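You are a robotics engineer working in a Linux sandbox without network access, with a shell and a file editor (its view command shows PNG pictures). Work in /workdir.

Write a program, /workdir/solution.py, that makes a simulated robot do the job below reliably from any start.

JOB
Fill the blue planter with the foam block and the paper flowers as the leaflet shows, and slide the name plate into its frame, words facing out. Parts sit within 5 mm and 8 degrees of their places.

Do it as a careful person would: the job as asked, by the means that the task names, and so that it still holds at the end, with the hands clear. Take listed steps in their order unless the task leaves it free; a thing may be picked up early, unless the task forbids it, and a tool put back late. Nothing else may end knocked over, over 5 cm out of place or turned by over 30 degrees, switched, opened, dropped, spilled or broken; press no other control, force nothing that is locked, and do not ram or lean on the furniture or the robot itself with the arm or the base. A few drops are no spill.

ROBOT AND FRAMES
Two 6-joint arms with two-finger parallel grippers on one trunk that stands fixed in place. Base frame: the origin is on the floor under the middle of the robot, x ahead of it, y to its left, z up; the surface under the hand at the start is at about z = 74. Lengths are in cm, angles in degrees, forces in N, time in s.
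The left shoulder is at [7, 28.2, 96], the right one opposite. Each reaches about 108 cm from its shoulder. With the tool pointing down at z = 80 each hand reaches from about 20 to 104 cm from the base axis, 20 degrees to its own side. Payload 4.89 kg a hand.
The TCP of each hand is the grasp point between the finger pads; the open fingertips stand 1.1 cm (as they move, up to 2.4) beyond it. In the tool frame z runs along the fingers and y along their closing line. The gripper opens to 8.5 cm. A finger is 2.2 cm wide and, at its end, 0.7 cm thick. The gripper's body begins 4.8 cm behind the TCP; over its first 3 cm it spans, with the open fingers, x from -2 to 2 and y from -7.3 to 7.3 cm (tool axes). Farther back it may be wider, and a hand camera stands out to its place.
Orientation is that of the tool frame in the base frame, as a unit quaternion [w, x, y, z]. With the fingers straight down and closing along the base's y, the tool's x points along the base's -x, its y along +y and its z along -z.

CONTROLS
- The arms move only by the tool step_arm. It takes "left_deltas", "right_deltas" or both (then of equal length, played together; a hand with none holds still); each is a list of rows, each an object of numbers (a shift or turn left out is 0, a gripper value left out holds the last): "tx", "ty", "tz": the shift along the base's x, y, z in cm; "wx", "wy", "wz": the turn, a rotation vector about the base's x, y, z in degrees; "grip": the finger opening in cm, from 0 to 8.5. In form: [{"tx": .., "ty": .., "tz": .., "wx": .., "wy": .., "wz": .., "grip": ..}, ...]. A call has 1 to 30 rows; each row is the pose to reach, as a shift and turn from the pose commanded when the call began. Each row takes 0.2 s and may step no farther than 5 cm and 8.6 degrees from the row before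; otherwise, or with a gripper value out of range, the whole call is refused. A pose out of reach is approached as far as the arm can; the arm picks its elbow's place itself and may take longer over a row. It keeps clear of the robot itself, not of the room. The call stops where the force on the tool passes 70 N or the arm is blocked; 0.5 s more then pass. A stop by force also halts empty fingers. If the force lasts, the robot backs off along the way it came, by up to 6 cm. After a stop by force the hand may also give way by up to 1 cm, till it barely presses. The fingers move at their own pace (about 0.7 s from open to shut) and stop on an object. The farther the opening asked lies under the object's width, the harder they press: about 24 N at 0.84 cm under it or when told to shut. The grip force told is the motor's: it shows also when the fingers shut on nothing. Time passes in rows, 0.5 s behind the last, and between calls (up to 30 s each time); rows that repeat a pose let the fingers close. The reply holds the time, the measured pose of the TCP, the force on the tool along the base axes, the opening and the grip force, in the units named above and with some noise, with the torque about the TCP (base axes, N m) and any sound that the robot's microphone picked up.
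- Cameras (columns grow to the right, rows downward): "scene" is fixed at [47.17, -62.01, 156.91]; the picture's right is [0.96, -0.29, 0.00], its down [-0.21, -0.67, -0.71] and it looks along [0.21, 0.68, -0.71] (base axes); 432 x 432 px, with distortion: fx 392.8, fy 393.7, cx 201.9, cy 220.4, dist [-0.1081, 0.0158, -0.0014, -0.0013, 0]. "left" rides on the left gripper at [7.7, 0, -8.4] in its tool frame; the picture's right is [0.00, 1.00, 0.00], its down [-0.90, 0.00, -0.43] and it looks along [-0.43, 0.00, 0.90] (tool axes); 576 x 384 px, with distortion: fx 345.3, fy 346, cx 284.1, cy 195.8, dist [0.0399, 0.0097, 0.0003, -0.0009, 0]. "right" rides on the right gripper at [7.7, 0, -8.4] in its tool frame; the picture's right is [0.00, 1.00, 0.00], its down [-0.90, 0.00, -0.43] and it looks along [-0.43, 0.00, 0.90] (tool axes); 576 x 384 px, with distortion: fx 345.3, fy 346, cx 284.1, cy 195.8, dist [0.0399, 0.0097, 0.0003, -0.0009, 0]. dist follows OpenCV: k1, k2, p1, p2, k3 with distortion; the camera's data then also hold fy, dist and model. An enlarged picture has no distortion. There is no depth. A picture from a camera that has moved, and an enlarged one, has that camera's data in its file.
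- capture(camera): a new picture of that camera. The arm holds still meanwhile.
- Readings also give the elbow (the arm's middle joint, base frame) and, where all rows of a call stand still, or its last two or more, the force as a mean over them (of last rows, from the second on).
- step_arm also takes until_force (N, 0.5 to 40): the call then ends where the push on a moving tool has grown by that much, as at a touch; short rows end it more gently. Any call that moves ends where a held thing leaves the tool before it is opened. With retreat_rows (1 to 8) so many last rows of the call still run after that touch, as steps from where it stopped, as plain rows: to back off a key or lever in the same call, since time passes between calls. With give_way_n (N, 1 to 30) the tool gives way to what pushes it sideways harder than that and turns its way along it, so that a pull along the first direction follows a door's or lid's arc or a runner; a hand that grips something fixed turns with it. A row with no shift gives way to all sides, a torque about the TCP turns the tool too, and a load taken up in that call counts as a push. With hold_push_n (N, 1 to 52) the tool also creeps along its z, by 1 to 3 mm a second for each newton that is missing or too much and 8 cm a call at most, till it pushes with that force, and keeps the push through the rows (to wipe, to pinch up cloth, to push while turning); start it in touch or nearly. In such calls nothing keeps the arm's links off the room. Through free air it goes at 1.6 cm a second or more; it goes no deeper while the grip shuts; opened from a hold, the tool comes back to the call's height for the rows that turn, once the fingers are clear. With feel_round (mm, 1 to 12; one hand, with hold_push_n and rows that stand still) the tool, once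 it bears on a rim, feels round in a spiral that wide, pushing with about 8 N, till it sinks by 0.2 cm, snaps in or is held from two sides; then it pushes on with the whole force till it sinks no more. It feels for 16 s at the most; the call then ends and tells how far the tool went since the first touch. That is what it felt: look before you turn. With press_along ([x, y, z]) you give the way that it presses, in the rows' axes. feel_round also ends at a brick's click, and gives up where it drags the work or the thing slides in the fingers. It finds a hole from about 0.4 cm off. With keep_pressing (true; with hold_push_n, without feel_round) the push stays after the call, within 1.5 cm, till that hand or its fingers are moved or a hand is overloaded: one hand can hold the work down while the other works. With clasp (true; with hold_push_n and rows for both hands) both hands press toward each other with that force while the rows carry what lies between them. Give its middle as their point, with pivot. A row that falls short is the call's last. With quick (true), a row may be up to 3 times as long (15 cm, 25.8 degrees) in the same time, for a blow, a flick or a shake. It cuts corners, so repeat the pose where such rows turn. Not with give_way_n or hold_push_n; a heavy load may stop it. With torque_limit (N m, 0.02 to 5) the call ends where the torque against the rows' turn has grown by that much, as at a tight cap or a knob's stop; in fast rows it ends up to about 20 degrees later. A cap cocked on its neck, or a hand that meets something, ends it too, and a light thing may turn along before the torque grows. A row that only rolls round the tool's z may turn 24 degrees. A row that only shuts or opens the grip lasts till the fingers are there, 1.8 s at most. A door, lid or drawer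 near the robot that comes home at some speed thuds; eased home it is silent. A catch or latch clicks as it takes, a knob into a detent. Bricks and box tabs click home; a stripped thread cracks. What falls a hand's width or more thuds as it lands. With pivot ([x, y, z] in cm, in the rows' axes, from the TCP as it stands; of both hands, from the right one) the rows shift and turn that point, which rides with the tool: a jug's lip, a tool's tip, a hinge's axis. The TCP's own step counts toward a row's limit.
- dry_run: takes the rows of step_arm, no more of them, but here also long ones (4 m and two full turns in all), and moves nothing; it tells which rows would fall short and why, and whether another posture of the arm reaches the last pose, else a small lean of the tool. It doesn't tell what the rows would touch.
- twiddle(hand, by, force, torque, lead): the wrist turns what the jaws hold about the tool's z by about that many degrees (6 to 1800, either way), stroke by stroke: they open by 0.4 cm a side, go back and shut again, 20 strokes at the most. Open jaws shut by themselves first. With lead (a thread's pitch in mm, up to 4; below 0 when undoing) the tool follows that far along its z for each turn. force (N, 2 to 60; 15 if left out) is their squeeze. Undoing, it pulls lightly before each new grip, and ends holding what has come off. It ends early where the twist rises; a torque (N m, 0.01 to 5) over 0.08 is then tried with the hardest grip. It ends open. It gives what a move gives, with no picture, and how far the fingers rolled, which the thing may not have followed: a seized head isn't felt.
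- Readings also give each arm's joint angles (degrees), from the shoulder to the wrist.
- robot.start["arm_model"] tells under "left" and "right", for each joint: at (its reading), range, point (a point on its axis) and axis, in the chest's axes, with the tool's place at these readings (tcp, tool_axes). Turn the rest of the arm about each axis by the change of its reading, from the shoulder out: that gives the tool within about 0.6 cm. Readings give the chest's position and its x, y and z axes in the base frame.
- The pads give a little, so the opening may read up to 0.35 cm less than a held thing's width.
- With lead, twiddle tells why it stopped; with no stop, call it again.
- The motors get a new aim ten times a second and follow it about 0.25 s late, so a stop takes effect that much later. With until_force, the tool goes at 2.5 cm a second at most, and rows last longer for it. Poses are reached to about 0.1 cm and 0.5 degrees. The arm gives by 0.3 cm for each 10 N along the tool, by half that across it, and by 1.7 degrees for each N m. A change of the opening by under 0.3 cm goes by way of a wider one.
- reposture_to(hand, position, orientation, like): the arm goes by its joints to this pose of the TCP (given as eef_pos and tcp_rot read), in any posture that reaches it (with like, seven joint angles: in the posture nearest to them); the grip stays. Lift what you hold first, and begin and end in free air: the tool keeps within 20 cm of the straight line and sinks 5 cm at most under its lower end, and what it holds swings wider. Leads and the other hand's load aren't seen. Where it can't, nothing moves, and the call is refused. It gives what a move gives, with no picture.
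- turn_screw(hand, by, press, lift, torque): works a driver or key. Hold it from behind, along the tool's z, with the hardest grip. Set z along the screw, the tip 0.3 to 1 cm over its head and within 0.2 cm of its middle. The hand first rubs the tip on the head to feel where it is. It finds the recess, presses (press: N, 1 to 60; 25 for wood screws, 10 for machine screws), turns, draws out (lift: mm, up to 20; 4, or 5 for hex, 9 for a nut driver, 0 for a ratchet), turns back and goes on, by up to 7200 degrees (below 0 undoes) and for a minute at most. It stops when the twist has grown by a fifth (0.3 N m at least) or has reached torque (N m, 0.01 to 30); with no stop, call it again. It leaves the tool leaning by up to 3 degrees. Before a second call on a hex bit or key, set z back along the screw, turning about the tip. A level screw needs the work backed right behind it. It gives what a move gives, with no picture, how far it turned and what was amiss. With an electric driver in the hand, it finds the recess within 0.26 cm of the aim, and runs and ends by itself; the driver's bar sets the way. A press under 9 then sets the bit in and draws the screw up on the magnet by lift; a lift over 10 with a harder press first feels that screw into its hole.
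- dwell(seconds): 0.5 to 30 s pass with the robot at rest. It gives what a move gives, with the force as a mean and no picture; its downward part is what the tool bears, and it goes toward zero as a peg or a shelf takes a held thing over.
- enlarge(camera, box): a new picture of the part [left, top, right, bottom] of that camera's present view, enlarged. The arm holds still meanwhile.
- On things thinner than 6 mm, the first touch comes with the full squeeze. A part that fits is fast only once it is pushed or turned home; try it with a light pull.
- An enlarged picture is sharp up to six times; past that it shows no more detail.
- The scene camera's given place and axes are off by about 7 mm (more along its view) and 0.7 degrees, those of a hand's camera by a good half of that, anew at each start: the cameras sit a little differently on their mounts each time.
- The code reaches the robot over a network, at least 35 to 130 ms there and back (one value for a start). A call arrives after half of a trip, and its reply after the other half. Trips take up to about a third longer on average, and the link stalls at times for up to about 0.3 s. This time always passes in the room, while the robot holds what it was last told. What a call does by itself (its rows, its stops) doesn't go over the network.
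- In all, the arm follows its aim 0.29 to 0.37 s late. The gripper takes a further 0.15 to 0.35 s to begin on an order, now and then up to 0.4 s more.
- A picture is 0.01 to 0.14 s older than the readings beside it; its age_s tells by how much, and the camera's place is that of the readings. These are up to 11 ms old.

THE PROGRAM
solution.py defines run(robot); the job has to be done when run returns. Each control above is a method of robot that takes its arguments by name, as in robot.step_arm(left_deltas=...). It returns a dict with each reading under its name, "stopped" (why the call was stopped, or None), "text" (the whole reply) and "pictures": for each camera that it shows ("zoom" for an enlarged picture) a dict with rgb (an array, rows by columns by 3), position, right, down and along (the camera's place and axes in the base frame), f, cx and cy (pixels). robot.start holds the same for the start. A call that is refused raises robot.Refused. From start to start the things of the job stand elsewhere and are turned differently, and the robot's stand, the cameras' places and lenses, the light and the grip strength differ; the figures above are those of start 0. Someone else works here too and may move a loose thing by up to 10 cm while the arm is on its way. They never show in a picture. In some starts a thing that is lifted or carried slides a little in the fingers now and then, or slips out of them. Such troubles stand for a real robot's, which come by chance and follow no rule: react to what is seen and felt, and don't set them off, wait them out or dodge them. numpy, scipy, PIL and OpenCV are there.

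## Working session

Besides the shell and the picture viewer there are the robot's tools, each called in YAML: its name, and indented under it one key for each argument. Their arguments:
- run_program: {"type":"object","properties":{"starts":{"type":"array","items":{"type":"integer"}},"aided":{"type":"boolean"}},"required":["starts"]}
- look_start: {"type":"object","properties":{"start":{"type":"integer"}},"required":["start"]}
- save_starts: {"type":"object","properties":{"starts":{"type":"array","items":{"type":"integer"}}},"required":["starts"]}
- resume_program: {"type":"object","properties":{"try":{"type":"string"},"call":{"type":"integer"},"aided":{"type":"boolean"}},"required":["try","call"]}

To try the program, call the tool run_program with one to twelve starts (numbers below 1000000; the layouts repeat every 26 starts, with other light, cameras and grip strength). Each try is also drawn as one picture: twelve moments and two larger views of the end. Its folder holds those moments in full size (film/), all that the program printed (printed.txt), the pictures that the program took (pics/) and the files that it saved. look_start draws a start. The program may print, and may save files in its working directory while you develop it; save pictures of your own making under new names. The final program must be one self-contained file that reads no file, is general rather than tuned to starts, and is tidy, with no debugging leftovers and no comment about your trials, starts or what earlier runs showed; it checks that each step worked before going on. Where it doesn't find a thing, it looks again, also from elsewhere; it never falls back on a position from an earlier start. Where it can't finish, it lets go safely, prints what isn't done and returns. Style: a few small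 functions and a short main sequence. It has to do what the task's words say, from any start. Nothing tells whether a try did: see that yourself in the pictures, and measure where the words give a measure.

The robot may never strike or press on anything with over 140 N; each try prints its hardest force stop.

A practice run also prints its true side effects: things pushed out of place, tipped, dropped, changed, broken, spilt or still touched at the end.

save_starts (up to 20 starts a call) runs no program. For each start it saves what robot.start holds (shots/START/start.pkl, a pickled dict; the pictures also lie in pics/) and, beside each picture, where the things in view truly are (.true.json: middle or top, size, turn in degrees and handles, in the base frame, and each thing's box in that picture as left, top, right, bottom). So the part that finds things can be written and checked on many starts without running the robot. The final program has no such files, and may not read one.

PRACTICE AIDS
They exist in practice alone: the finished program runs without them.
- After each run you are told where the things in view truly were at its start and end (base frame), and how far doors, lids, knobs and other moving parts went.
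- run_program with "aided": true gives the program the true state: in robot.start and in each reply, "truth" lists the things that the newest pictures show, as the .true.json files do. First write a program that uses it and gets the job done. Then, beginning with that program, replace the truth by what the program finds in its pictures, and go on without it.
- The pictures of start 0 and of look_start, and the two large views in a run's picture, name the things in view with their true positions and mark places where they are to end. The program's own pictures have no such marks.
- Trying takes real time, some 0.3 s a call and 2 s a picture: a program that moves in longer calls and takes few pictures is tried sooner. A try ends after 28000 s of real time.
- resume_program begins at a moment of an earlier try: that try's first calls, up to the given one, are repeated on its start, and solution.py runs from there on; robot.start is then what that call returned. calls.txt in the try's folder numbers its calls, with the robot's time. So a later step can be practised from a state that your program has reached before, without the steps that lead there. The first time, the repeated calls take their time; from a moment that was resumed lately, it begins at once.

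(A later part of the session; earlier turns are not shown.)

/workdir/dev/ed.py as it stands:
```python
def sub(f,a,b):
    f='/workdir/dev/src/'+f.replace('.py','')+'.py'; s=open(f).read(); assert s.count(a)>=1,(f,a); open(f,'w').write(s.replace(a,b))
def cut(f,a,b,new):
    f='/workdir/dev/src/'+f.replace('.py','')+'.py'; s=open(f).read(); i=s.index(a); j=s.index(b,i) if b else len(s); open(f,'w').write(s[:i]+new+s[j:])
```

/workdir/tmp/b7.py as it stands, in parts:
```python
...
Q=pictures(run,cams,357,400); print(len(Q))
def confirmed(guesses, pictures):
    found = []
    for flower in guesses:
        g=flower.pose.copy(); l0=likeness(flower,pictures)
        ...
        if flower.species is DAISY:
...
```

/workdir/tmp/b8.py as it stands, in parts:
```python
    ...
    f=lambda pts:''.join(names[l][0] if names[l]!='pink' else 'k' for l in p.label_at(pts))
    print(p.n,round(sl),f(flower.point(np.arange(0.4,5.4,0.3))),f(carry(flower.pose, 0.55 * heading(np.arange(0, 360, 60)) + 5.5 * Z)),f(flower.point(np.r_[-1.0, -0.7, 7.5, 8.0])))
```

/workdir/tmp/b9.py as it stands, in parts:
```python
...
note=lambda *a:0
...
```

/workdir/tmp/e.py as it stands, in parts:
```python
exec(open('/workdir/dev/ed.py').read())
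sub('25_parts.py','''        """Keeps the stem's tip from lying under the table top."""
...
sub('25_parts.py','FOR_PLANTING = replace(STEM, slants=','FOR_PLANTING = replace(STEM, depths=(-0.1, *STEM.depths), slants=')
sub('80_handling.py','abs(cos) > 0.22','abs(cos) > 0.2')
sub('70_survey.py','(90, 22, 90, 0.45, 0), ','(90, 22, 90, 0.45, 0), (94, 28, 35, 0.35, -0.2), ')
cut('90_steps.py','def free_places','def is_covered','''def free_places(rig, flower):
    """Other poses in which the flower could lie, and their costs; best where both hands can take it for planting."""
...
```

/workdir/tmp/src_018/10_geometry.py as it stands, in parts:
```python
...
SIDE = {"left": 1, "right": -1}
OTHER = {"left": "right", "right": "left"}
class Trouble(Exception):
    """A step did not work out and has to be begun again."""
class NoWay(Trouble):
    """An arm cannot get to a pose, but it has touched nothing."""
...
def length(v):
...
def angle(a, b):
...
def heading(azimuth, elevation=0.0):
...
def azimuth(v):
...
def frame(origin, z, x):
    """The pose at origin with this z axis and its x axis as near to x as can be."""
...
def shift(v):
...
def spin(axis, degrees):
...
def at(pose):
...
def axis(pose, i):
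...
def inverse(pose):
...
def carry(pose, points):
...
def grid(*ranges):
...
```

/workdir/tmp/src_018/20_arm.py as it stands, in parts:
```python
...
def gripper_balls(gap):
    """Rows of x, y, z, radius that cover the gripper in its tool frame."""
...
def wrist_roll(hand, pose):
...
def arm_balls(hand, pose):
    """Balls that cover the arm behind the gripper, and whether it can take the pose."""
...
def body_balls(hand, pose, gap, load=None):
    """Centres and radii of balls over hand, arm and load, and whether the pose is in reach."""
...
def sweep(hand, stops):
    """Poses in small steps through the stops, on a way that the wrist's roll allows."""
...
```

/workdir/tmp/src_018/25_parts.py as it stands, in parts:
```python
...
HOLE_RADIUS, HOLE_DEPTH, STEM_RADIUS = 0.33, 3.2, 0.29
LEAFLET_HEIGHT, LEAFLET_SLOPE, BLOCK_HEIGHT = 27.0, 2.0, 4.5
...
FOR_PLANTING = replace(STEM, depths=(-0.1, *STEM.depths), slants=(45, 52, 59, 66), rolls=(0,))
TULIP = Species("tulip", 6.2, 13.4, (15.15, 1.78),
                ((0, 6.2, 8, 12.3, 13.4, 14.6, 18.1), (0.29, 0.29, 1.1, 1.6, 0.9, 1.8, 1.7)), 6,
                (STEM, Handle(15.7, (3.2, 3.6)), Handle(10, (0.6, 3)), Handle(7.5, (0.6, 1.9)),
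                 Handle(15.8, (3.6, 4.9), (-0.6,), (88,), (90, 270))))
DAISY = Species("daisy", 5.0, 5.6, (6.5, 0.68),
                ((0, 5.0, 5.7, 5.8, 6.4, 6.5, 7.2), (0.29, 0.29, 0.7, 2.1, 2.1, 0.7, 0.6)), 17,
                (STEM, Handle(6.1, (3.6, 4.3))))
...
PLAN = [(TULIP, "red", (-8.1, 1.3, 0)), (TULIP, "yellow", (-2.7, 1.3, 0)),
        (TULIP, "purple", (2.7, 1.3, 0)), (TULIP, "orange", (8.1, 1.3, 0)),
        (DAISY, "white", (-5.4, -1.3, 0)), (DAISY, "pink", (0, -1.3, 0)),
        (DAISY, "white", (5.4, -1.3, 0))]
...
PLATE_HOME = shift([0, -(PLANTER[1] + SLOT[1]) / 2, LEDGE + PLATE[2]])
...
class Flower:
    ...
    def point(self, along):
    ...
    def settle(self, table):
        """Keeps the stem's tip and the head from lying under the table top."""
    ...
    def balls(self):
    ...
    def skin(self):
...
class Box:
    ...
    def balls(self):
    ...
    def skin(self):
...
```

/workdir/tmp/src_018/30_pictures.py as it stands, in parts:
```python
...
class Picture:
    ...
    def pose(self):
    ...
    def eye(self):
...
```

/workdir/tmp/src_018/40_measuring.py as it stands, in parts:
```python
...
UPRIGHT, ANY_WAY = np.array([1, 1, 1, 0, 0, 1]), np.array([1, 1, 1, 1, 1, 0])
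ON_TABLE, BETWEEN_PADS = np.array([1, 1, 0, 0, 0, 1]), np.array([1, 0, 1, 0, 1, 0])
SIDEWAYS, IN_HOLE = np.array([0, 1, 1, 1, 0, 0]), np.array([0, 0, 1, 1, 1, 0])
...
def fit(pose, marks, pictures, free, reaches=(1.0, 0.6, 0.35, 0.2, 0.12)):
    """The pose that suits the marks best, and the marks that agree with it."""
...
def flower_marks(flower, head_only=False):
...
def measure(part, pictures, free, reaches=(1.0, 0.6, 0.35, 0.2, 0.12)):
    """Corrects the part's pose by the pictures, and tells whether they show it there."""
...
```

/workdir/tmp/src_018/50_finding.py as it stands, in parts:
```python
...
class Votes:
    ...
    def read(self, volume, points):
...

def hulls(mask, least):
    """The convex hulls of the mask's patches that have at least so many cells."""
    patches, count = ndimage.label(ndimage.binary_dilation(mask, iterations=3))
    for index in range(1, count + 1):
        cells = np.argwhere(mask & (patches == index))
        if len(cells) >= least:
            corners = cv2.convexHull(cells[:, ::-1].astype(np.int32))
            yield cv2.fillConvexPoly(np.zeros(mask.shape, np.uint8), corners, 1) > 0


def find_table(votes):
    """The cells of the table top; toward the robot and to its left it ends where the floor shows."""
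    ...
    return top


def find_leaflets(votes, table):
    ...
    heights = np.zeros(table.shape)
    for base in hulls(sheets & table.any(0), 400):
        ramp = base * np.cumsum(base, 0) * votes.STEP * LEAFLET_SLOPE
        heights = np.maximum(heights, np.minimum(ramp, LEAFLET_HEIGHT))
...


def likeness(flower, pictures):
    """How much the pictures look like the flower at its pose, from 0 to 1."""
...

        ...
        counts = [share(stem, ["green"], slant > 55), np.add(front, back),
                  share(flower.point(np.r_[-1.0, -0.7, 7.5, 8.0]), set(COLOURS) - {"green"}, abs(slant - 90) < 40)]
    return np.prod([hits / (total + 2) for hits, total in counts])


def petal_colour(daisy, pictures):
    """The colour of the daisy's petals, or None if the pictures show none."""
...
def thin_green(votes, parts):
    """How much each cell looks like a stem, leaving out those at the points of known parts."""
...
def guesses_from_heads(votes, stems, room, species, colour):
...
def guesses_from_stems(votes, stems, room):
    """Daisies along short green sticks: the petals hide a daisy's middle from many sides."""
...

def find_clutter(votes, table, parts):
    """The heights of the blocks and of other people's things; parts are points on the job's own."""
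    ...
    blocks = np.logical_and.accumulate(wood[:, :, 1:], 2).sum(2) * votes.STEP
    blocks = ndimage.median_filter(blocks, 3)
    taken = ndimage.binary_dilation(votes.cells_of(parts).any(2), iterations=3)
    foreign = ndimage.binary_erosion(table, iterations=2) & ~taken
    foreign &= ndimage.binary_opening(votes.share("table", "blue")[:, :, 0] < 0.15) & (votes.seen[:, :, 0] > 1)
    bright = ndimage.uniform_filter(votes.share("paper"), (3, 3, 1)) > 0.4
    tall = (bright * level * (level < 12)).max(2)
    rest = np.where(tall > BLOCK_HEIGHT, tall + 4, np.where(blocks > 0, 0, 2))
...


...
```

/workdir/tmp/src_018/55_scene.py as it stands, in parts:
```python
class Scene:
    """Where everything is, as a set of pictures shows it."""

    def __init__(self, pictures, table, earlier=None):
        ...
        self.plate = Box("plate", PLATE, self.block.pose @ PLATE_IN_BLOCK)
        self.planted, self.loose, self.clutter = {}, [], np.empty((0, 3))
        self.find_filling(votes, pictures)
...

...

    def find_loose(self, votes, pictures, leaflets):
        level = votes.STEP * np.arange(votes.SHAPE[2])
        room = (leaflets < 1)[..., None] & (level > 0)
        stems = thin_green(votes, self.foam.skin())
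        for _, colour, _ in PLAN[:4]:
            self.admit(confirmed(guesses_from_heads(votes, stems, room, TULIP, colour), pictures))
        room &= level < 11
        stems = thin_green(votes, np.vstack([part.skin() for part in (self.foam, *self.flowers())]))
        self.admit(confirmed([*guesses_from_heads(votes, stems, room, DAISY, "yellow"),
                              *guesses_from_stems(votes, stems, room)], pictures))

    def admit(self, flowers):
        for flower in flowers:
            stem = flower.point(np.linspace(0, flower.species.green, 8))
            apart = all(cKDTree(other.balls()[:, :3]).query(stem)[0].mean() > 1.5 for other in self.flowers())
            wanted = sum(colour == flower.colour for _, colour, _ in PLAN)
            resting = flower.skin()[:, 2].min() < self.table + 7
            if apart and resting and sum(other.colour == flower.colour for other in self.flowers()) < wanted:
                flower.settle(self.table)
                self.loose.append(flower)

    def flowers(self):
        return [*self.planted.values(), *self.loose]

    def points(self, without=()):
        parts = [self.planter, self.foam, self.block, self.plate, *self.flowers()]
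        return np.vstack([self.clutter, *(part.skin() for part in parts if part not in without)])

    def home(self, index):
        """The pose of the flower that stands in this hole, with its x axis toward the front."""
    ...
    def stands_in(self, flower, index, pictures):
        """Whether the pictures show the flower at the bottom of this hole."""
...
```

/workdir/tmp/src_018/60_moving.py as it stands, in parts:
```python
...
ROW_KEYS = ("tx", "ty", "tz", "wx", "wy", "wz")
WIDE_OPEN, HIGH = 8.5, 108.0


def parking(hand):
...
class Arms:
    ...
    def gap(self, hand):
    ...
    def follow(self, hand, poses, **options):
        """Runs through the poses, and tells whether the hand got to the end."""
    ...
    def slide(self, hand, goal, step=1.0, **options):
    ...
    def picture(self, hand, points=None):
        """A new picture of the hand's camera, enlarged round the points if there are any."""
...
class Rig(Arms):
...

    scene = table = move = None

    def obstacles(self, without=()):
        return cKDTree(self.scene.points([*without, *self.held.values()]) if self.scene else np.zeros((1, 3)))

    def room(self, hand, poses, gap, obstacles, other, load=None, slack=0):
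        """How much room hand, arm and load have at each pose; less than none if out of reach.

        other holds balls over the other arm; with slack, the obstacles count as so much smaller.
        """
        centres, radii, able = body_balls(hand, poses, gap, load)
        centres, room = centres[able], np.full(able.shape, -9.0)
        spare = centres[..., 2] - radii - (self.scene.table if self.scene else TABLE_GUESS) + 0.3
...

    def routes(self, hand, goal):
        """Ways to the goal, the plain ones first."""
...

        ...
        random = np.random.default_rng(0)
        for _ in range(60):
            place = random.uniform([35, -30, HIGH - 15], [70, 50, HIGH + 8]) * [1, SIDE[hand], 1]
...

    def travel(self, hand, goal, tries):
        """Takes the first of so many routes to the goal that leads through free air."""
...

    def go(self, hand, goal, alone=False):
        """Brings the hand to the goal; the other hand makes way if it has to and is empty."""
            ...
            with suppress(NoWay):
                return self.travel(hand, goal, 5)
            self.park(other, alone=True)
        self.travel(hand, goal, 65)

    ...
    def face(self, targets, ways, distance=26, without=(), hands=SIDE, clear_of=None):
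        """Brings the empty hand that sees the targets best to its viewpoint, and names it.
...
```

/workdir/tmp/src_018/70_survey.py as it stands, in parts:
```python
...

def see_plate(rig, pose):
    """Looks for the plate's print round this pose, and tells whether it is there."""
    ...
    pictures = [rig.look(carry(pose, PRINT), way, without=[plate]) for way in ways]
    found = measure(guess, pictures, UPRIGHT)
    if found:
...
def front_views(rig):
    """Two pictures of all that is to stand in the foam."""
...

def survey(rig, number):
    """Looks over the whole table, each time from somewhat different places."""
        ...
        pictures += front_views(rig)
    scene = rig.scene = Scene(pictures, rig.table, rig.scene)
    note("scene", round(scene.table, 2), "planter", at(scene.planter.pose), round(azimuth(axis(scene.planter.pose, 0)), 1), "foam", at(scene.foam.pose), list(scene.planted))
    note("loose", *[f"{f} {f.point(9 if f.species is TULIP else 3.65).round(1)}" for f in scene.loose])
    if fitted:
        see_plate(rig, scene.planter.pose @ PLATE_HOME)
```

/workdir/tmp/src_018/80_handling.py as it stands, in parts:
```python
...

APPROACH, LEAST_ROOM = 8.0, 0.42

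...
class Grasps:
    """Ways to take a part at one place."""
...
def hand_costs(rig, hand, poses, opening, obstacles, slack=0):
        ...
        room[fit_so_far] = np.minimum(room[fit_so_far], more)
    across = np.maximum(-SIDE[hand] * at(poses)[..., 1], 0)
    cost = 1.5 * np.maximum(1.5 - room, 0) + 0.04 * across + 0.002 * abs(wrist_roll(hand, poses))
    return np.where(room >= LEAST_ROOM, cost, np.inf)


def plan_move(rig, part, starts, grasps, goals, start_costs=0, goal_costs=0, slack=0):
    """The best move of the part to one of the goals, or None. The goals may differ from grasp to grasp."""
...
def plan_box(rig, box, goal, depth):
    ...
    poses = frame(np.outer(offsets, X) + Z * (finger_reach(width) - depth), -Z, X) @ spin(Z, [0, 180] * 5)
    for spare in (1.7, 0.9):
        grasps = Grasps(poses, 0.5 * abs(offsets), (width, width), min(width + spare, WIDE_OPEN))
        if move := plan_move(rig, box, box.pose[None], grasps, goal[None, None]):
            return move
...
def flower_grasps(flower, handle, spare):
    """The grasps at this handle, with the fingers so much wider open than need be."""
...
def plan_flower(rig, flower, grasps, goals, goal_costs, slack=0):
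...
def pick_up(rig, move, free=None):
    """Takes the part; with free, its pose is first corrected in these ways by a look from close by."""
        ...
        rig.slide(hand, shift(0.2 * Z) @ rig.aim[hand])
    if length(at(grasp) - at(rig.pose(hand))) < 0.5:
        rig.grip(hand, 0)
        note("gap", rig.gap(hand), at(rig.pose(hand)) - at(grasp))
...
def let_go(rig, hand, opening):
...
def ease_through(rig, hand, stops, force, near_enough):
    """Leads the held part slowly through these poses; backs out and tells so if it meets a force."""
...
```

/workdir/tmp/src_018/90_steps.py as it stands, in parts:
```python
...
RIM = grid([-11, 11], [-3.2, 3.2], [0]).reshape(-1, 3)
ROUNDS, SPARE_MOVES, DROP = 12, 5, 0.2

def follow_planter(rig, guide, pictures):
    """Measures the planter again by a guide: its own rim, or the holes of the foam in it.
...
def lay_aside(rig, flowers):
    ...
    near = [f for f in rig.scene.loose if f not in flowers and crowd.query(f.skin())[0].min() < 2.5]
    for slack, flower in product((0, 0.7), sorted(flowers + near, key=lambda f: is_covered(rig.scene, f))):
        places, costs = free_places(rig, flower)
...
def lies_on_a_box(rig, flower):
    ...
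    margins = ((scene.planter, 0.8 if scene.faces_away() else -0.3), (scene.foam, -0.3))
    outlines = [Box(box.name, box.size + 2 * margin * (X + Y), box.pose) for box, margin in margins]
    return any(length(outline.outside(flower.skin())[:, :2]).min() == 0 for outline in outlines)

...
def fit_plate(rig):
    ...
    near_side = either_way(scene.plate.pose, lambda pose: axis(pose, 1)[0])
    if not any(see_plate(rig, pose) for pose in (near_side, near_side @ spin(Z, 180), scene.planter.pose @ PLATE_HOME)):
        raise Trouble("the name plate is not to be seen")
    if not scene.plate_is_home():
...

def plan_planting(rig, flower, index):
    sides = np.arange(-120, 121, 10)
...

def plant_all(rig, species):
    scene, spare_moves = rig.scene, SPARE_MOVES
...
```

```bash
cd /workdir; cat > tmp/e1.py <<'E'
exec(open('/workdir/dev/ed.py').read())
# ---- A
sub('60_moving','''    def room(self, hand, poses, gap, obstacles, other, load=None, slack=0):
        """How much room hand, arm and load have at each pose; less than none if out of reach.

        other holds balls over the other arm; with slack, the obstacles count as so much smaller.
        """
        centres, radii, able = body_balls(hand, poses, gap, load)
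        centres, room''','''    def room(self, hand, poses, gap, obstacles, other, load=None, slack=0, reached=False):
        """How much room hand, arm and load have at each pose; less than none if out of reach.

        other holds balls over the other arm. With slack, the obstacles count as so much smaller.
        Poses marked as reached count as within reach.
        """
        centres, radii, able = body_balls(hand, poses, gap, load)
        able = able | reached
        centres, room''')
cut('60_moving','    def travel(','    def go(','''    def is_free(self, hand, poses, obstacles, sway):
        """Whether there is room all along the poses; toward the ends, about as little as there will do.

        On the way, a load also needs the room to swing by sway degrees between the pads.
        """
        load, travelled = self.load(hand), np.r_[0, np.cumsum(length(np.diff(at(poses), axis=0)))]
        to_go = travelled[-1] - travelled
        if sway:
            swung = poses[(travelled > 3) & (to_go > 12), None] @ spin(Y, [-sway, sway])
            if np.any(obstacles.query(carry(swung, load[:, :3]), distance_upper_bound=4)[0] < load[:, 3]):
                return False
        leaving = (np.cumsum(arm_balls(hand, poses)[1]) == 0) & (np.arange(len(poses)) < 10)
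        room = self.room(hand, poses, self.gap(hand), obstacles, self.balls(OTHER[hand]), load, reached=leaving)
        enough = [np.clip(end, -1, 0.6 * abs(end)) - 0.1 + 0.15 * np.maximum(distance - 3, 0)
                  for end, distance in ((room[0], travelled), (room[-1], to_go))]
        return room[-1] > -0.3 and np.all(room[1:] >= np.minimum(np.minimum(*enough), 1.5)[1:])

    def travel(self, hand, goal, tries):
        """Takes the first of so many routes to the goal that leads through free air."""
        obstacles = self.obstacles()
        passes = [(SWAY, PLAIN_ROUTES)] * (hand in self.held) + [(0, tries)]
        for sway, stops in ((sway, stops) for sway, count in passes for stops in islice(self.routes(hand, goal), count)):
            poses = np.concatenate([[self.aim[hand]], sweep(hand, stops)])
            if self.is_free(hand, poses, obstacles, sway):
                if self.follow(hand, np.concatenate([poses[1:], [goal]])):
                    return
                if self.reading["stopped"]:
                    raise Trouble(f"the {hand} arm was held up")
                break
        raise NoWay(f"there is no free way for the {hand} arm")

''')
sub('60_moving','self.travel(hand, goal, 5)','self.travel(hand, goal, PLAIN_ROUTES)')
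sub('60_moving','self.travel(hand, goal, 65)','self.travel(hand, goal, PLAIN_ROUTES + DETOURS)')
sub('60_moving','for _ in range(60):','for _ in range(DETOURS):')
sub('60_moving','WIDE_OPEN, HIGH = 8.5, 108.0\n','WIDE_OPEN, HIGH = 8.5, 108.0\nPLAIN_ROUTES, DETOURS, SWAY = 5, 60, 30\n')
# ---- C
sub('60_moving','''    scene = table = move = None
''','''    scene = table = move = None
    bumps = ()      # the grasps that the fingers were held up on their way to
''')
sub('80_handling','''    across = np.maximum(-SIDE[hand] * at(poses)[..., 1], 0)
    cost = 1.5 * np.maximum(1.5 - room, 0) + 0.04 * across + 0.002 * abs(wrist_roll(hand, poses))
    return np.where(room >= LEAST_ROOM, cost, np.inf)''','''    across = np.maximum(-SIDE[hand] * at(poses)[..., 1], 0)
    bumps = sum((length(at(poses) - at(bump)) < 1) & (angle(axis(poses, 2), axis(bump, 2)) < 22) for bump in rig.bumps)
    cost = 1.5 * np.maximum(1.5 - room, 0) + 0.04 * across + 0.002 * abs(wrist_roll(hand, poses)) + 5 * bumps
    return np.where((room >= LEAST_ROOM) & ((bumps == 0) | (slack > 0)), cost, np.inf)''')
sub('80_handling','''    for spare in (1.7, 0.9):
        grasps = Grasps(poses, 0.5 * abs(offsets), (width, width), min(width + spare, WIDE_OPEN))
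        if move := plan_move(rig, box, box.pose[None], grasps, goal[None, None]):''','''    for spare, slack in ((1.7, 0), (0.9, 0), (0.9, SLACK)):
        grasps = Grasps(poses, 0.5 * abs(offsets), (width, width), min(width + spare, WIDE_OPEN))
        if move := plan_move(rig, box, box.pose[None], grasps, goal[None, None], slack=slack):''')
sub('80_handling','APPROACH, LEAST_ROOM = 8.0, 0.42','APPROACH, LEAST_ROOM, SLACK = 8.0, 0.42, 0.7')
sub('90_steps','product((0, 0.7), sorted','product((0, SLACK), sorted')
sub('80_handling','''    if length(at(grasp) - at(rig.pose(hand))) < 0.5:
        rig.grip''','''    if length(at(grasp) - at(rig.pose(hand))) > 0.5:
        rig.bumps += (grasp,)
    else:
        rig.grip''')
# ---- B
cut('90_steps','def plan_planting','def plant_all','''def planting_lift(holds, opening):
    """How far over the bottom of its hole a flower is let go, so that the fingers stay off the foam."""
    lowest = carry(holds, gripper_balls(opening)[:13, :3])[..., 2].min(-1)
    return np.maximum(HOLE_DEPTH + 0.5 - lowest, 0.3)


def plan_planting(rig, flower, index):
    sides = np.arange(-120, 121, 10)
    for spare in (1.4, 0.7):
        grasps = flower_grasps(flower, FOR_PLANTING, spare)
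        lifts = planting_lift(grasps.poses, grasps.opening)
        goals = rig.scene.home(index) @ spin(Z, sides)[:, None] @ shift(np.outer(lifts, Z))
        if move := plan_flower(rig, flower, grasps, goals, 0.03 * abs(sides)):
            return move


def stick_in(rig, move, home):
    """Leads the held flower down toward this pose at the bottom of a hole, and tells whether it went in."""
    hand, hold = move.hand, rig.hold(move.hand)
    lift = planting_lift(hold, move.opening)
    end, above = (home @ shift(height * Z) for height in (lift, HOLE_DEPTH + 0.6))
    room = rig.room(hand, end[None] @ hold, move.opening, rig.obstacles(), rig.balls(OTHER[hand]), reached=True)
    note("stick", round(lift, 2), room)
    if lift > HOLE_DEPTH - 0.3 or room[0] < -0.3:
        raise Trouble(f"the {move.part} has slid too far in the fingers")
    rig.slide(hand, shift(Z) @ above @ hold, 0.7)
    rig.slide(hand, above @ hold, 0.4)
    return ease_through(rig, hand, end[None], 3, 0.25)


def plant(rig, move, index):
    """Sticks the flower into its hole. The other hand watches the stem from the side."""
    scene, hand, flower = rig.scene, move.hand, move.part
    end = inverse(scene.home(index)) @ move.goal
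    pick_up(rig, move, SIDEWAYS)
    for side, height in ((90, 32), (60, 40), (75, 24), (50, 30), (90, 45)):
        rig.go(hand, shift(Z) @ scene.home(index) @ end @ move.grasp @ shift(-APPROACH * Z))
        hole = at(scene.home(index)) + HOLE_DEPTH * Z
        targets = np.vstack([hole, flower.point(np.array([0, 1.5, flower.species.head[0]]))])
        ways = heading(azimuth(axis(flower.pose, 0)) + np.array([-side, side]), height)
        watcher = rig.face(targets, ways, 28, [scene.foam], clear_of=scene.home(index) @ end @ rig.hold(hand))
        pictures = [rig.picture(watcher, targets), rig.picture(hand, targets[:2])]
        if (follow_planter(rig, scene.foam, [*pictures, rig.picture(watcher)]) and measure(flower, pictures, ANY_WAY)
                and stick_in(rig, move, scene.home(index) @ shift(-at(end)) @ end)):
            break
    else:
        raise Trouble(f"the {flower} does not go in")
    let_go(rig, hand, move.opening)
    flower.pose = scene.home(index)
    if not scene.stands_in(flower, index, front_views(rig)):
        raise Trouble(f"the {flower} does not stand in its hole")
    scene.loose.remove(flower)
    scene.planted[index] = flower


''')
# ---- F
sub('70_survey','def see_plate(rig, pose):','def see_plate(rig, pose, free):')
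sub('70_survey','found = measure(guess, pictures, UPRIGHT)','found = measure(guess, pictures, free)')
sub('70_survey','see_plate(rig, scene.planter.pose @ PLATE_HOME)','see_plate(rig, scene.planter.pose @ PLATE_HOME, BETWEEN_PADS)')
sub('90_steps','''    if not any(see_plate(rig, pose) for pose in (near_side, near_side @ spin(Z, 180), scene.planter.pose @ PLATE_HOME)):
''','''    places = (near_side, UPRIGHT), (near_side @ spin(Z, 180), UPRIGHT), (scene.planter.pose @ PLATE_HOME, BETWEEN_PADS)
    if not any(see_plate(rig, *place) for place in places):
''')
# ---- G
sub('90_steps','ROUNDS, SPARE_MOVES, DROP = 12,','ROUNDS, SPARE_MOVES, DROP = 20,')
E
python3 tmp/e1.py; sed -i 's/>= 1000/>= 1500/' dev/rec.py
cat > tmp/c1.py <<'E'
exec(open('/workdir/dev/off.py').read())
np.set_printoptions(precision=2,suppress=True,linewidth=220)
for sp in (TULIP,DAISY):
    f=Flower(sp,'x',np.eye(4))
    for spare in (1.4,0.7):
        g=flower_grasps(f,FOR_PLANTING,spare); print(sp.name,spare,planting_lift(g.poses,g.opening))
E
python3 tmp/c1.py; cat tmp/b5.py tmp/b9.py
```

```text
tulip 1.4 [0.41 0.48 0.58 0.69 0.83 0.3  0.31 0.4  0.49 0.61 0.3  0.3  0.3  0.35 0.45 0.3  0.3  0.3  0.32]
tulip 0.7 [0.41 0.48 0.58 0.69 0.83 0.3  0.31 0.4  0.49 0.61 0.3  0.3  0.3  0.35 0.45 0.3  0.3  0.3  0.32]
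daisy 1.4 [2.62 2.69 2.79 2.9  3.04 2.06 2.12 2.21 2.31 2.43 1.63 1.68 1.76 1.83 1.94 1.32 1.38 1.44 1.52]
daisy 0.7 [2.62 2.69 2.79 2.9  3.04 2.06 2.12 2.21 2.31 2.43 1.63 1.68 1.76 1.83 1.94 1.32 1.38 1.44 1.52]
exec(open('/workdir/tmp/b4.py').read().split("if __name__")[0])
ims=[]
for a in (148,133,142,130,136,137,143,147,149,150):
    S=pickle.load(open(f'tmp/scene_{a}.pkl','rb')); ims+=blockview(S,truth(a))
mont(ims,5,w=1800)
exec(open('/workdir/dev/off.py').read())
note=lambda *a:0
from multiprocessing import Pool
def f(a):
    run=sorted(glob.glob(f'runs/01[78]_start{a}'))[-1]
    cams={h:Camera() for h in SIDE}; n=nviews(run); P=pictures(run,cams,0,80)[:n+6]
    for h in SIDE: cams[h].balance([p for p in P[:n] if p.hand==h])
    foam=find_foam(Votes(P[:n],74.),P,5.2); foam,cn,rms=calibrate(list(cams.values()),P,foam); t=at(foam)[2]-5.2
    V=Votes(P,t); top=find_table(V); L=find_leaflets(V,top)
    step=0.1; G=grid(np.arange(112,84,-step),np.arange(40,-25,-step),[t])[:,:,0]
    ims=[]
    for p in P[:n]:
        c=p.colour_at(G); m=p.label_at(G)>0; ims.append(np.where(m[...,None],c,np.nan))
    im=np.nan_to_num(np.nanmedian(ims,0)); im=np.clip(im*220/np.percentile(im,90),0,255).astype('u1')[...,::-1].copy()
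    C=relief(V,L); C=C[C[:,2]<t+0.3]
    for c in C: cv2.circle(im,(int((40-c[1])/step),int((112-c[0])/step)),1,(0,0,255),-1)
    cv2.putText(im,str(a),(5,270),0,1,(255,0,0),2); return im
with Pool(2) as p: ims=p.map(f,[133,148,130,149,150,154,147,143])
mont(ims,2,w=1700)
```

```bash
cd /workdir; cat > tmp/e2.py <<'E'
exec(open('/workdir/dev/ed.py').read())
sub('90_steps','''        goals = rig.scene.home(index) @ spin(Z, sides)''','''        grasps.costs[lifts > HOLE_DEPTH - 0.5] = np.inf
        goals = rig.scene.home(index) @ spin(Z, sides)''')
sub('90_steps','if lift > HOLE_DEPTH - 0.3 or','if lift > HOLE_DEPTH - 0.2 or')
# ---- D
sub('50_finding','''def hulls(mask, least):
    """The convex hulls of the mask's patches that have at least so many cells."""
    patches, count = ndimage.label(ndimage.binary_dilation(mask, iterations=3))
    for index in range(1, count + 1):
        cells = np.argwhere(mask & (patches == index))
        if len(cells) >= least:
            corners = cv2.convexHull(cells[:, ::-1].astype(np.int32))
            yield cv2.fillConvexPoly(np.zeros(mask.shape, np.uint8), corners, 1) > 0
''','''def outlines(mask, least, joined):
    """The convex outlines of the patches with at least so many cells; patches so many cells apart count as one."""
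    patches, count = ndimage.label(ndimage.maximum_filter(mask, joined + 1))
    for index in range(1, count + 1):
        cells = np.argwhere(mask & (patches == index))
        if len(cells) >= least:
            yield cv2.convexHull(cells[:, ::-1].astype(np.int32))


def filled(outline, shape):
    return cv2.fillConvexPoly(np.zeros(shape, np.uint8), np.round(outline).astype(np.int32), 1) > 0
''')
sub('50_finding','''    for base in hulls(sheets & table.any(0), 400):
''','''    for outline in outlines(sheets & table.any(0), 400, 6):
        base = ndimage.binary_dilation(filled(outline, table.shape))
''')
sub('50_finding','''    blocks = ndimage.median_filter(blocks, 3)
''','''    blocks = ndimage.median_filter(blocks, 3)
    for outline in outlines(blocks >= 3, 100, 0):
        square = cv2.boxPoints(cv2.minAreaRect(outline))
        if cv2.contourArea(square) < 1.3 * cv2.contourArea(outline):
            blocks[filled(square, blocks.shape)] = BLOCK_HEIGHT
''')
E
python3 tmp/e2.py; sed -i 's/outlines = \[Box(box.name/shadows = [Box(box.name/; s/length(outline.outside(flower.skin())\[:, :2\]).min() == 0 for outline in outlines/length(shadow.outside(flower.skin())[:, :2]).min() == 0 for shadow in shadows/' dev/src/90_steps.py; grep -n "outlines\|shadows" dev/src/*; mkdir -p tmp/old_scenes; cp tmp/scene_*.pkl tmp/old_scenes/; time python3 tmp/cache.py 148 133 142 130 136 137 143 147 149 150 2>&1 | tail -3; python3 tmp/b5.py
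```

```text
dev/src/40_measuring.py:138:    outlines = [(head, flower.head_colour)] + ([] if head_only else [(stem, "green")])
dev/src/40_measuring.py:142:        for outline, colour in outlines:
dev/src/50_finding.py:89:def outlines(mask, least, joined):
dev/src/50_finding.py:90:    """The convex outlines of the patches with at least so many cells; patches so many cells apart count as one."""
dev/src/50_finding.py:117:    for outline in outlines(sheets & table.any(0), 400, 6):
dev/src/50_finding.py:206:    for outline in outlines(blocks >= 3, 100, 0):
dev/src/90_steps.py:98:    shadows = [Box(box.name, box.size + 2 * margin * (X + Y), box.pose) for box, margin in margins]
dev/src/90_steps.py:99:    return any(length(shadow.outside(flower.skin())[:, :2]).min() == 0 for shadow in shadows)
real	1m44.738s
user	3m26.027s
sys	0m0.969s
```

View /workdir/tmp/a.png

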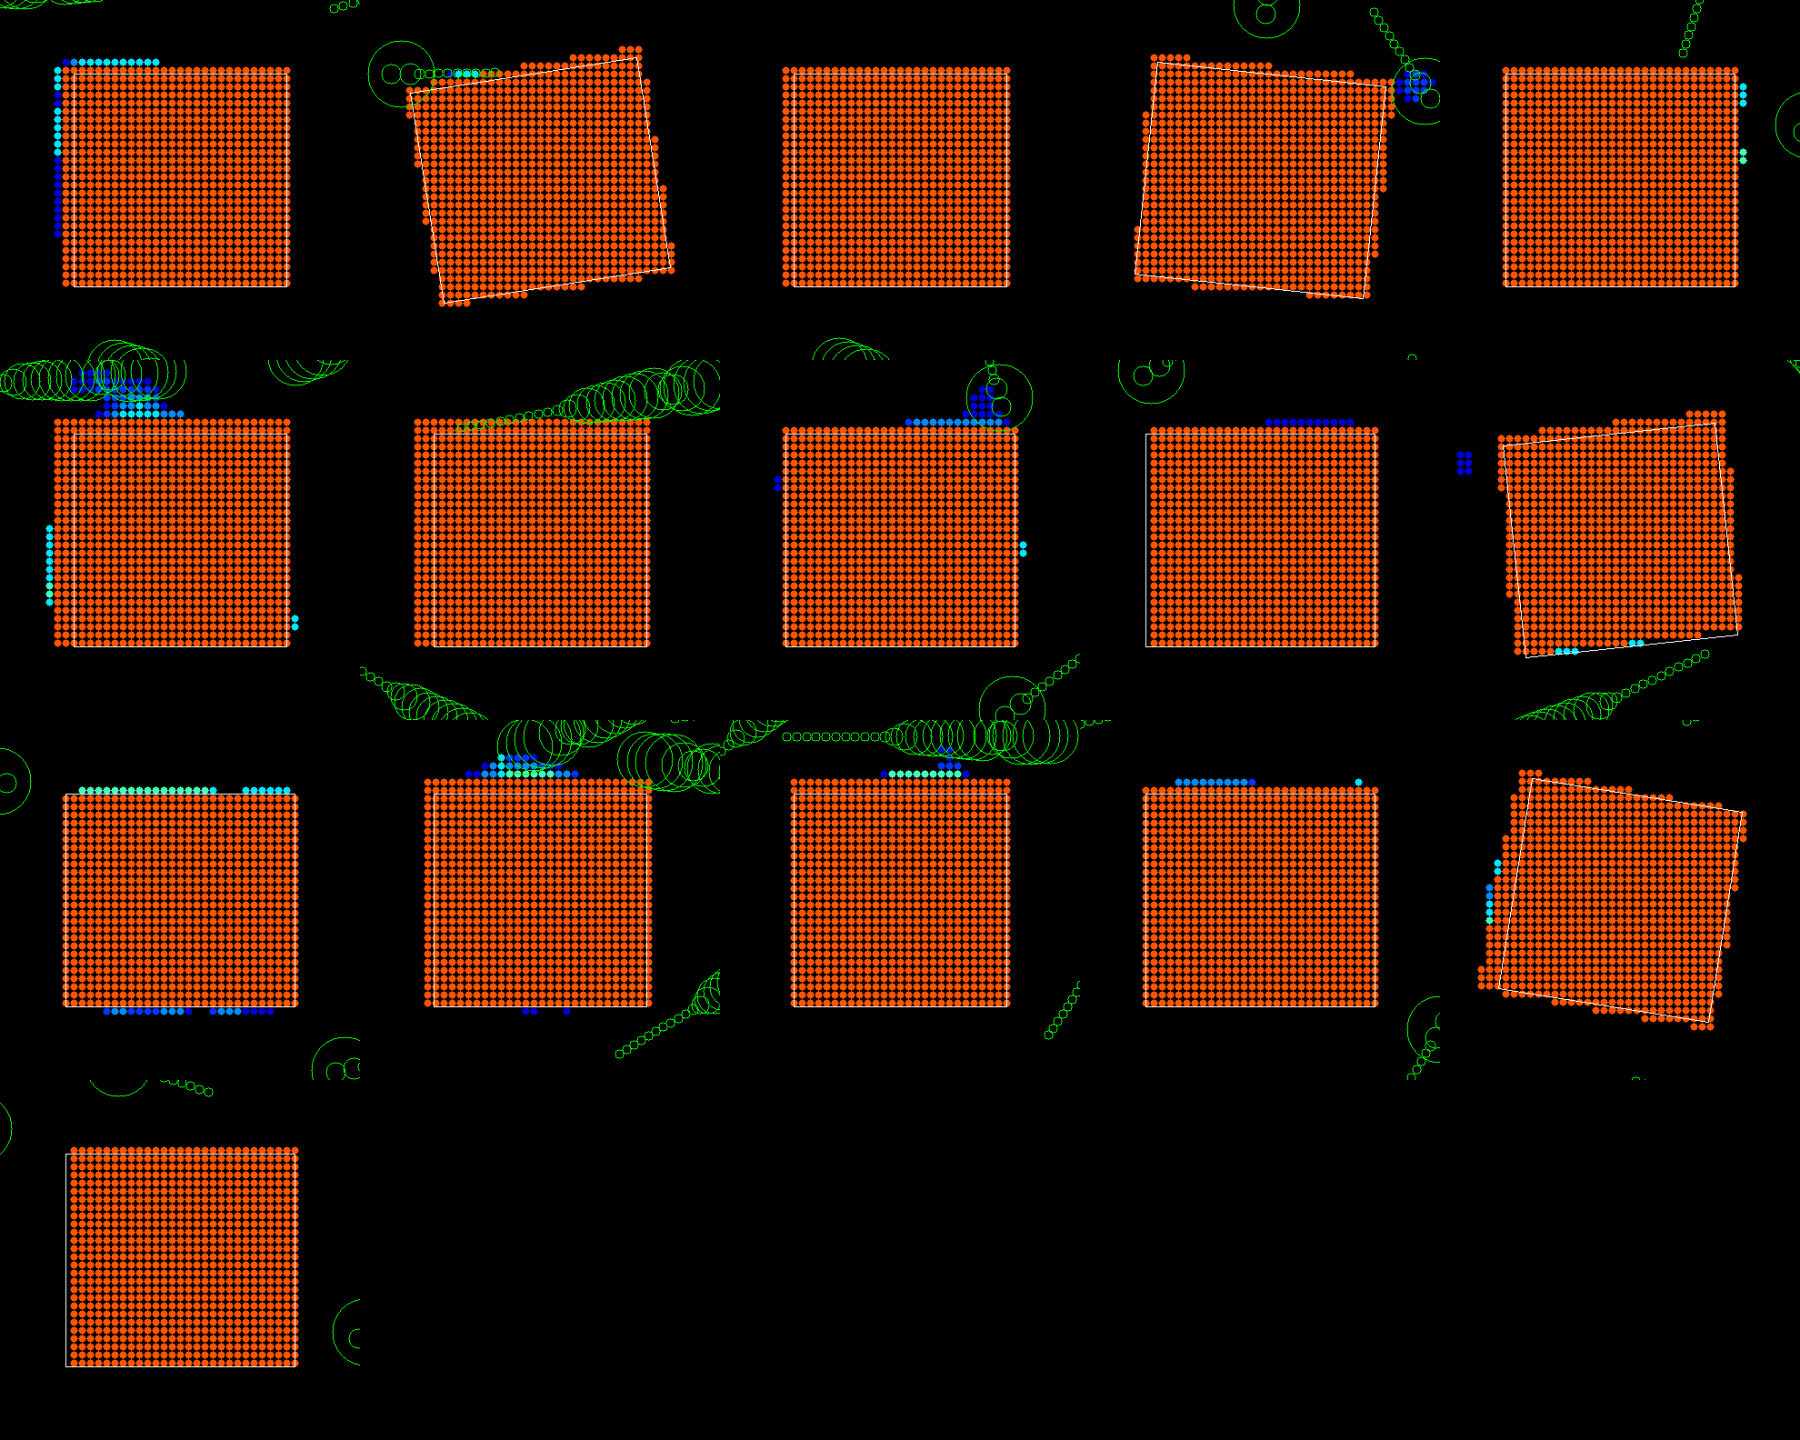

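```bash
cd /workdir; cat > tmp/e3.py <<'E'
exec(open('/workdir/dev/ed.py').read())
cut('50_finding','def outlines(mask','def find_table','''def patches(mask, least, gaps=0):
    """The mask's patches that have at least so many cells; gaps of so many cells are bridged."""
    numbers, count = ndimage.label(ndimage.maximum_filter(mask, gaps + 1))
    found = (mask & (numbers == number) for number in range(1, count + 1))
    return [patch for patch in found if patch.sum() >= least]


def hull(patch):
    corners = cv2.convexHull(np.argwhere(patch.T).astype(np.int32))
    return cv2.fillConvexPoly(np.zeros(patch.shape, np.uint8), corners, 1) > 0


def rectangle(patch):
    """The rectangle that the patch would fill without its dents and bumps."""
    axes = spin(Z, cv2.minAreaRect(np.argwhere(patch).astype(np.int32))[2])[:2, :2]
    places = grid(*map(np.arange, patch.shape)) @ axes
    low, high = np.percentile(places[patch], [5, 95], axis=0)
    return np.all(abs(places - (low + high) / 2) <= (high - low) / 1.8, -1)


''')
sub('50_finding','''    for outline in outlines(sheets & table.any(0), 400, 6):
        base = ndimage.binary_dilation(filled(outline, table.shape))
''','''    for sheet in patches(sheets & table.any(0), 400, gaps=6):
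        base = ndimage.binary_dilation(hull(sheet))
''')
cut('50_finding','    for outline in outlines(blocks','    taken = ndimage','''    for block in patches(blocks >= 3, 100):
        if np.mean(block[rectangle(block)]) > 0.8:
            blocks[rectangle(block)] = BLOCK_HEIGHT
''')
# ---- E
sub('50_finding','0.55 * heading(np.arange(0, 360, 60)) + 5.5 * Z','0.45 * heading(np.arange(0, 360, 60)) + 5.55 * Z')
sub('50_finding','abs(slant - 90) < 40','abs(slant - 90) < 55')
cut('50_finding','def confirmed(','def find_clutter','''def rated(guesses, pictures):
    """The guessed flowers, each fitted to the pictures and with its likeness to them, the best first."""
    found = []
    for flower in guesses:
        flower.pose = fit(flower.pose, flower_marks(flower), pictures, ANY_WAY)[0]
        if flower.species is DAISY:
            flower.colour = petal_colour(flower, pictures)
        found.append((likeness(flower, pictures), flower))
    return sorted(found, key=lambda pair: -pair[0])


''')
cut('55_scene','    def find_loose','    def flowers(','''    def find_loose(self, votes, pictures, leaflets):
        """Finds the flowers that lie about, and for missing ones the doubtful that a closer look may bear out."""
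        level = votes.STEP * np.arange(votes.SHAPE[2])
        room = (leaflets < 1)[..., None] & (level > 0)
        stems = thin_green(votes, self.foam.skin())
        tulips = rated([guess for _, colour, _ in PLAN[:4]
                        for guess in guesses_from_heads(votes, stems, room, TULIP, colour)], pictures)
        self.admit(tulips, SURE, self.loose)
        room &= level < 11
        stems = thin_green(votes, np.vstack([part.skin() for part in (self.foam, *self.flowers())]))
        daisies = rated([*guesses_from_heads(votes, stems, room, DAISY, "yellow"),
                         *guesses_from_stems(votes, stems, room)], pictures)
        self.admit(daisies, SURE, self.loose)
        self.admit(tulips + daisies, DOUBTFUL, self.doubtful)

    def admit(self, candidates, least, found):
        """Adds the flowers with this much likeness that are still wanted and are not one of those found already."""
        for flower in (flower for score, flower in candidates if score > least):
            stem = flower.point(np.linspace(0, flower.species.green, 8))
            apart = all(cKDTree(other.balls()[:, :3]).query(stem)[0].mean() > 1.5 for other in self.flowers() + found)
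            wanted = sum(colour == flower.colour for _, colour, _ in PLAN)
            resting = flower.skin()[:, 2].min() < self.table + 7
            if apart and resting and sum(other.colour == flower.colour for other in self.flowers()) < wanted:
                flower.settle(self.table)
                found.append(flower)

''')
sub('55_scene','self.planted, self.loose, self.clutter = {}, [], np.empty((0, 3))','self.planted, self.loose, self.doubtful, self.clutter = {}, [], [], np.empty((0, 3))')
sub('55_scene','class Scene:\n','SURE, DOUBTFUL = 0.3, 0.02      # the least likeness of a flower\n\n\nclass Scene:\n')
sub('70_survey','''def survey(rig''','''def close_views(rig, flowers, offset):
    """Pictures of each of the flowers from three sides, as far as there are places to look from."""
    pictures = []
    for flower, side in product(flowers, offset + np.array([0, 120, 240])):
        with suppress(Trouble):
            pictures.append(rig.picture(rig.face(flower.balls()[:, :3], heading(side, 50), 24)))
    return pictures


def survey(rig''')
sub('70_survey','''    scene = rig.scene = Scene(pictures, rig.table, rig.scene)
''','''    scene = rig.scene = Scene(pictures, rig.table, rig.scene)
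    note("doubtful", *[f"{f} {f.point(9 if f.species is TULIP else 3.65).round(1)}" for f in scene.doubtful])
    if scene.doubtful:
        pictures += close_views(rig, scene.doubtful[:3], 40 * number)
        scene = rig.scene = Scene(pictures, rig.table, scene)
''')
E
python3 tmp/e3.py; time python3 tmp/cache.py 148 133 142 130 136 137 143 147 149 150 2>&1 | tail -3; python3 tmp/b5.py
cat > tmp/c2.py <<'E'
exec(open('/workdir/dev/off.py').read())
np.set_printoptions(precision=2,suppress=True,linewidth=220)
note=lambda *a:0
Q,S=pickle.load(open('tmp/q149.pkl','rb'))
flower=Flower(DAISY,'pink',frame([72.96,-21.95,80.59],np.array([-0.39,-0.16,-0.91]),X))
print(likeness(flower,Q))
S2=Scene(Q,S.table,S); print([(str(f),f.point(3.65),likeness(f,Q)) for f in S2.loose],[(str(f),f.point(3.65),likeness(f,Q)) for f in S2.doubtful],list(S2.planted))
pickle.dump(S2,open('tmp/s149b.pkl','wb'))
E
python3 tmp/c2.py
```

```text
0.22405573890722405
[('white daisy', array([ 83.67, -47.26,  75.36]), np.float64(0.6730769230769231))] [('pink daisy', array([ 71.53, -22.52,  77.28]), np.float64(0.2657405275411262))] [0, 1, 2, 3, 4]
real	1m47.104s
user	3m30.843s
sys	0m0.776s
```

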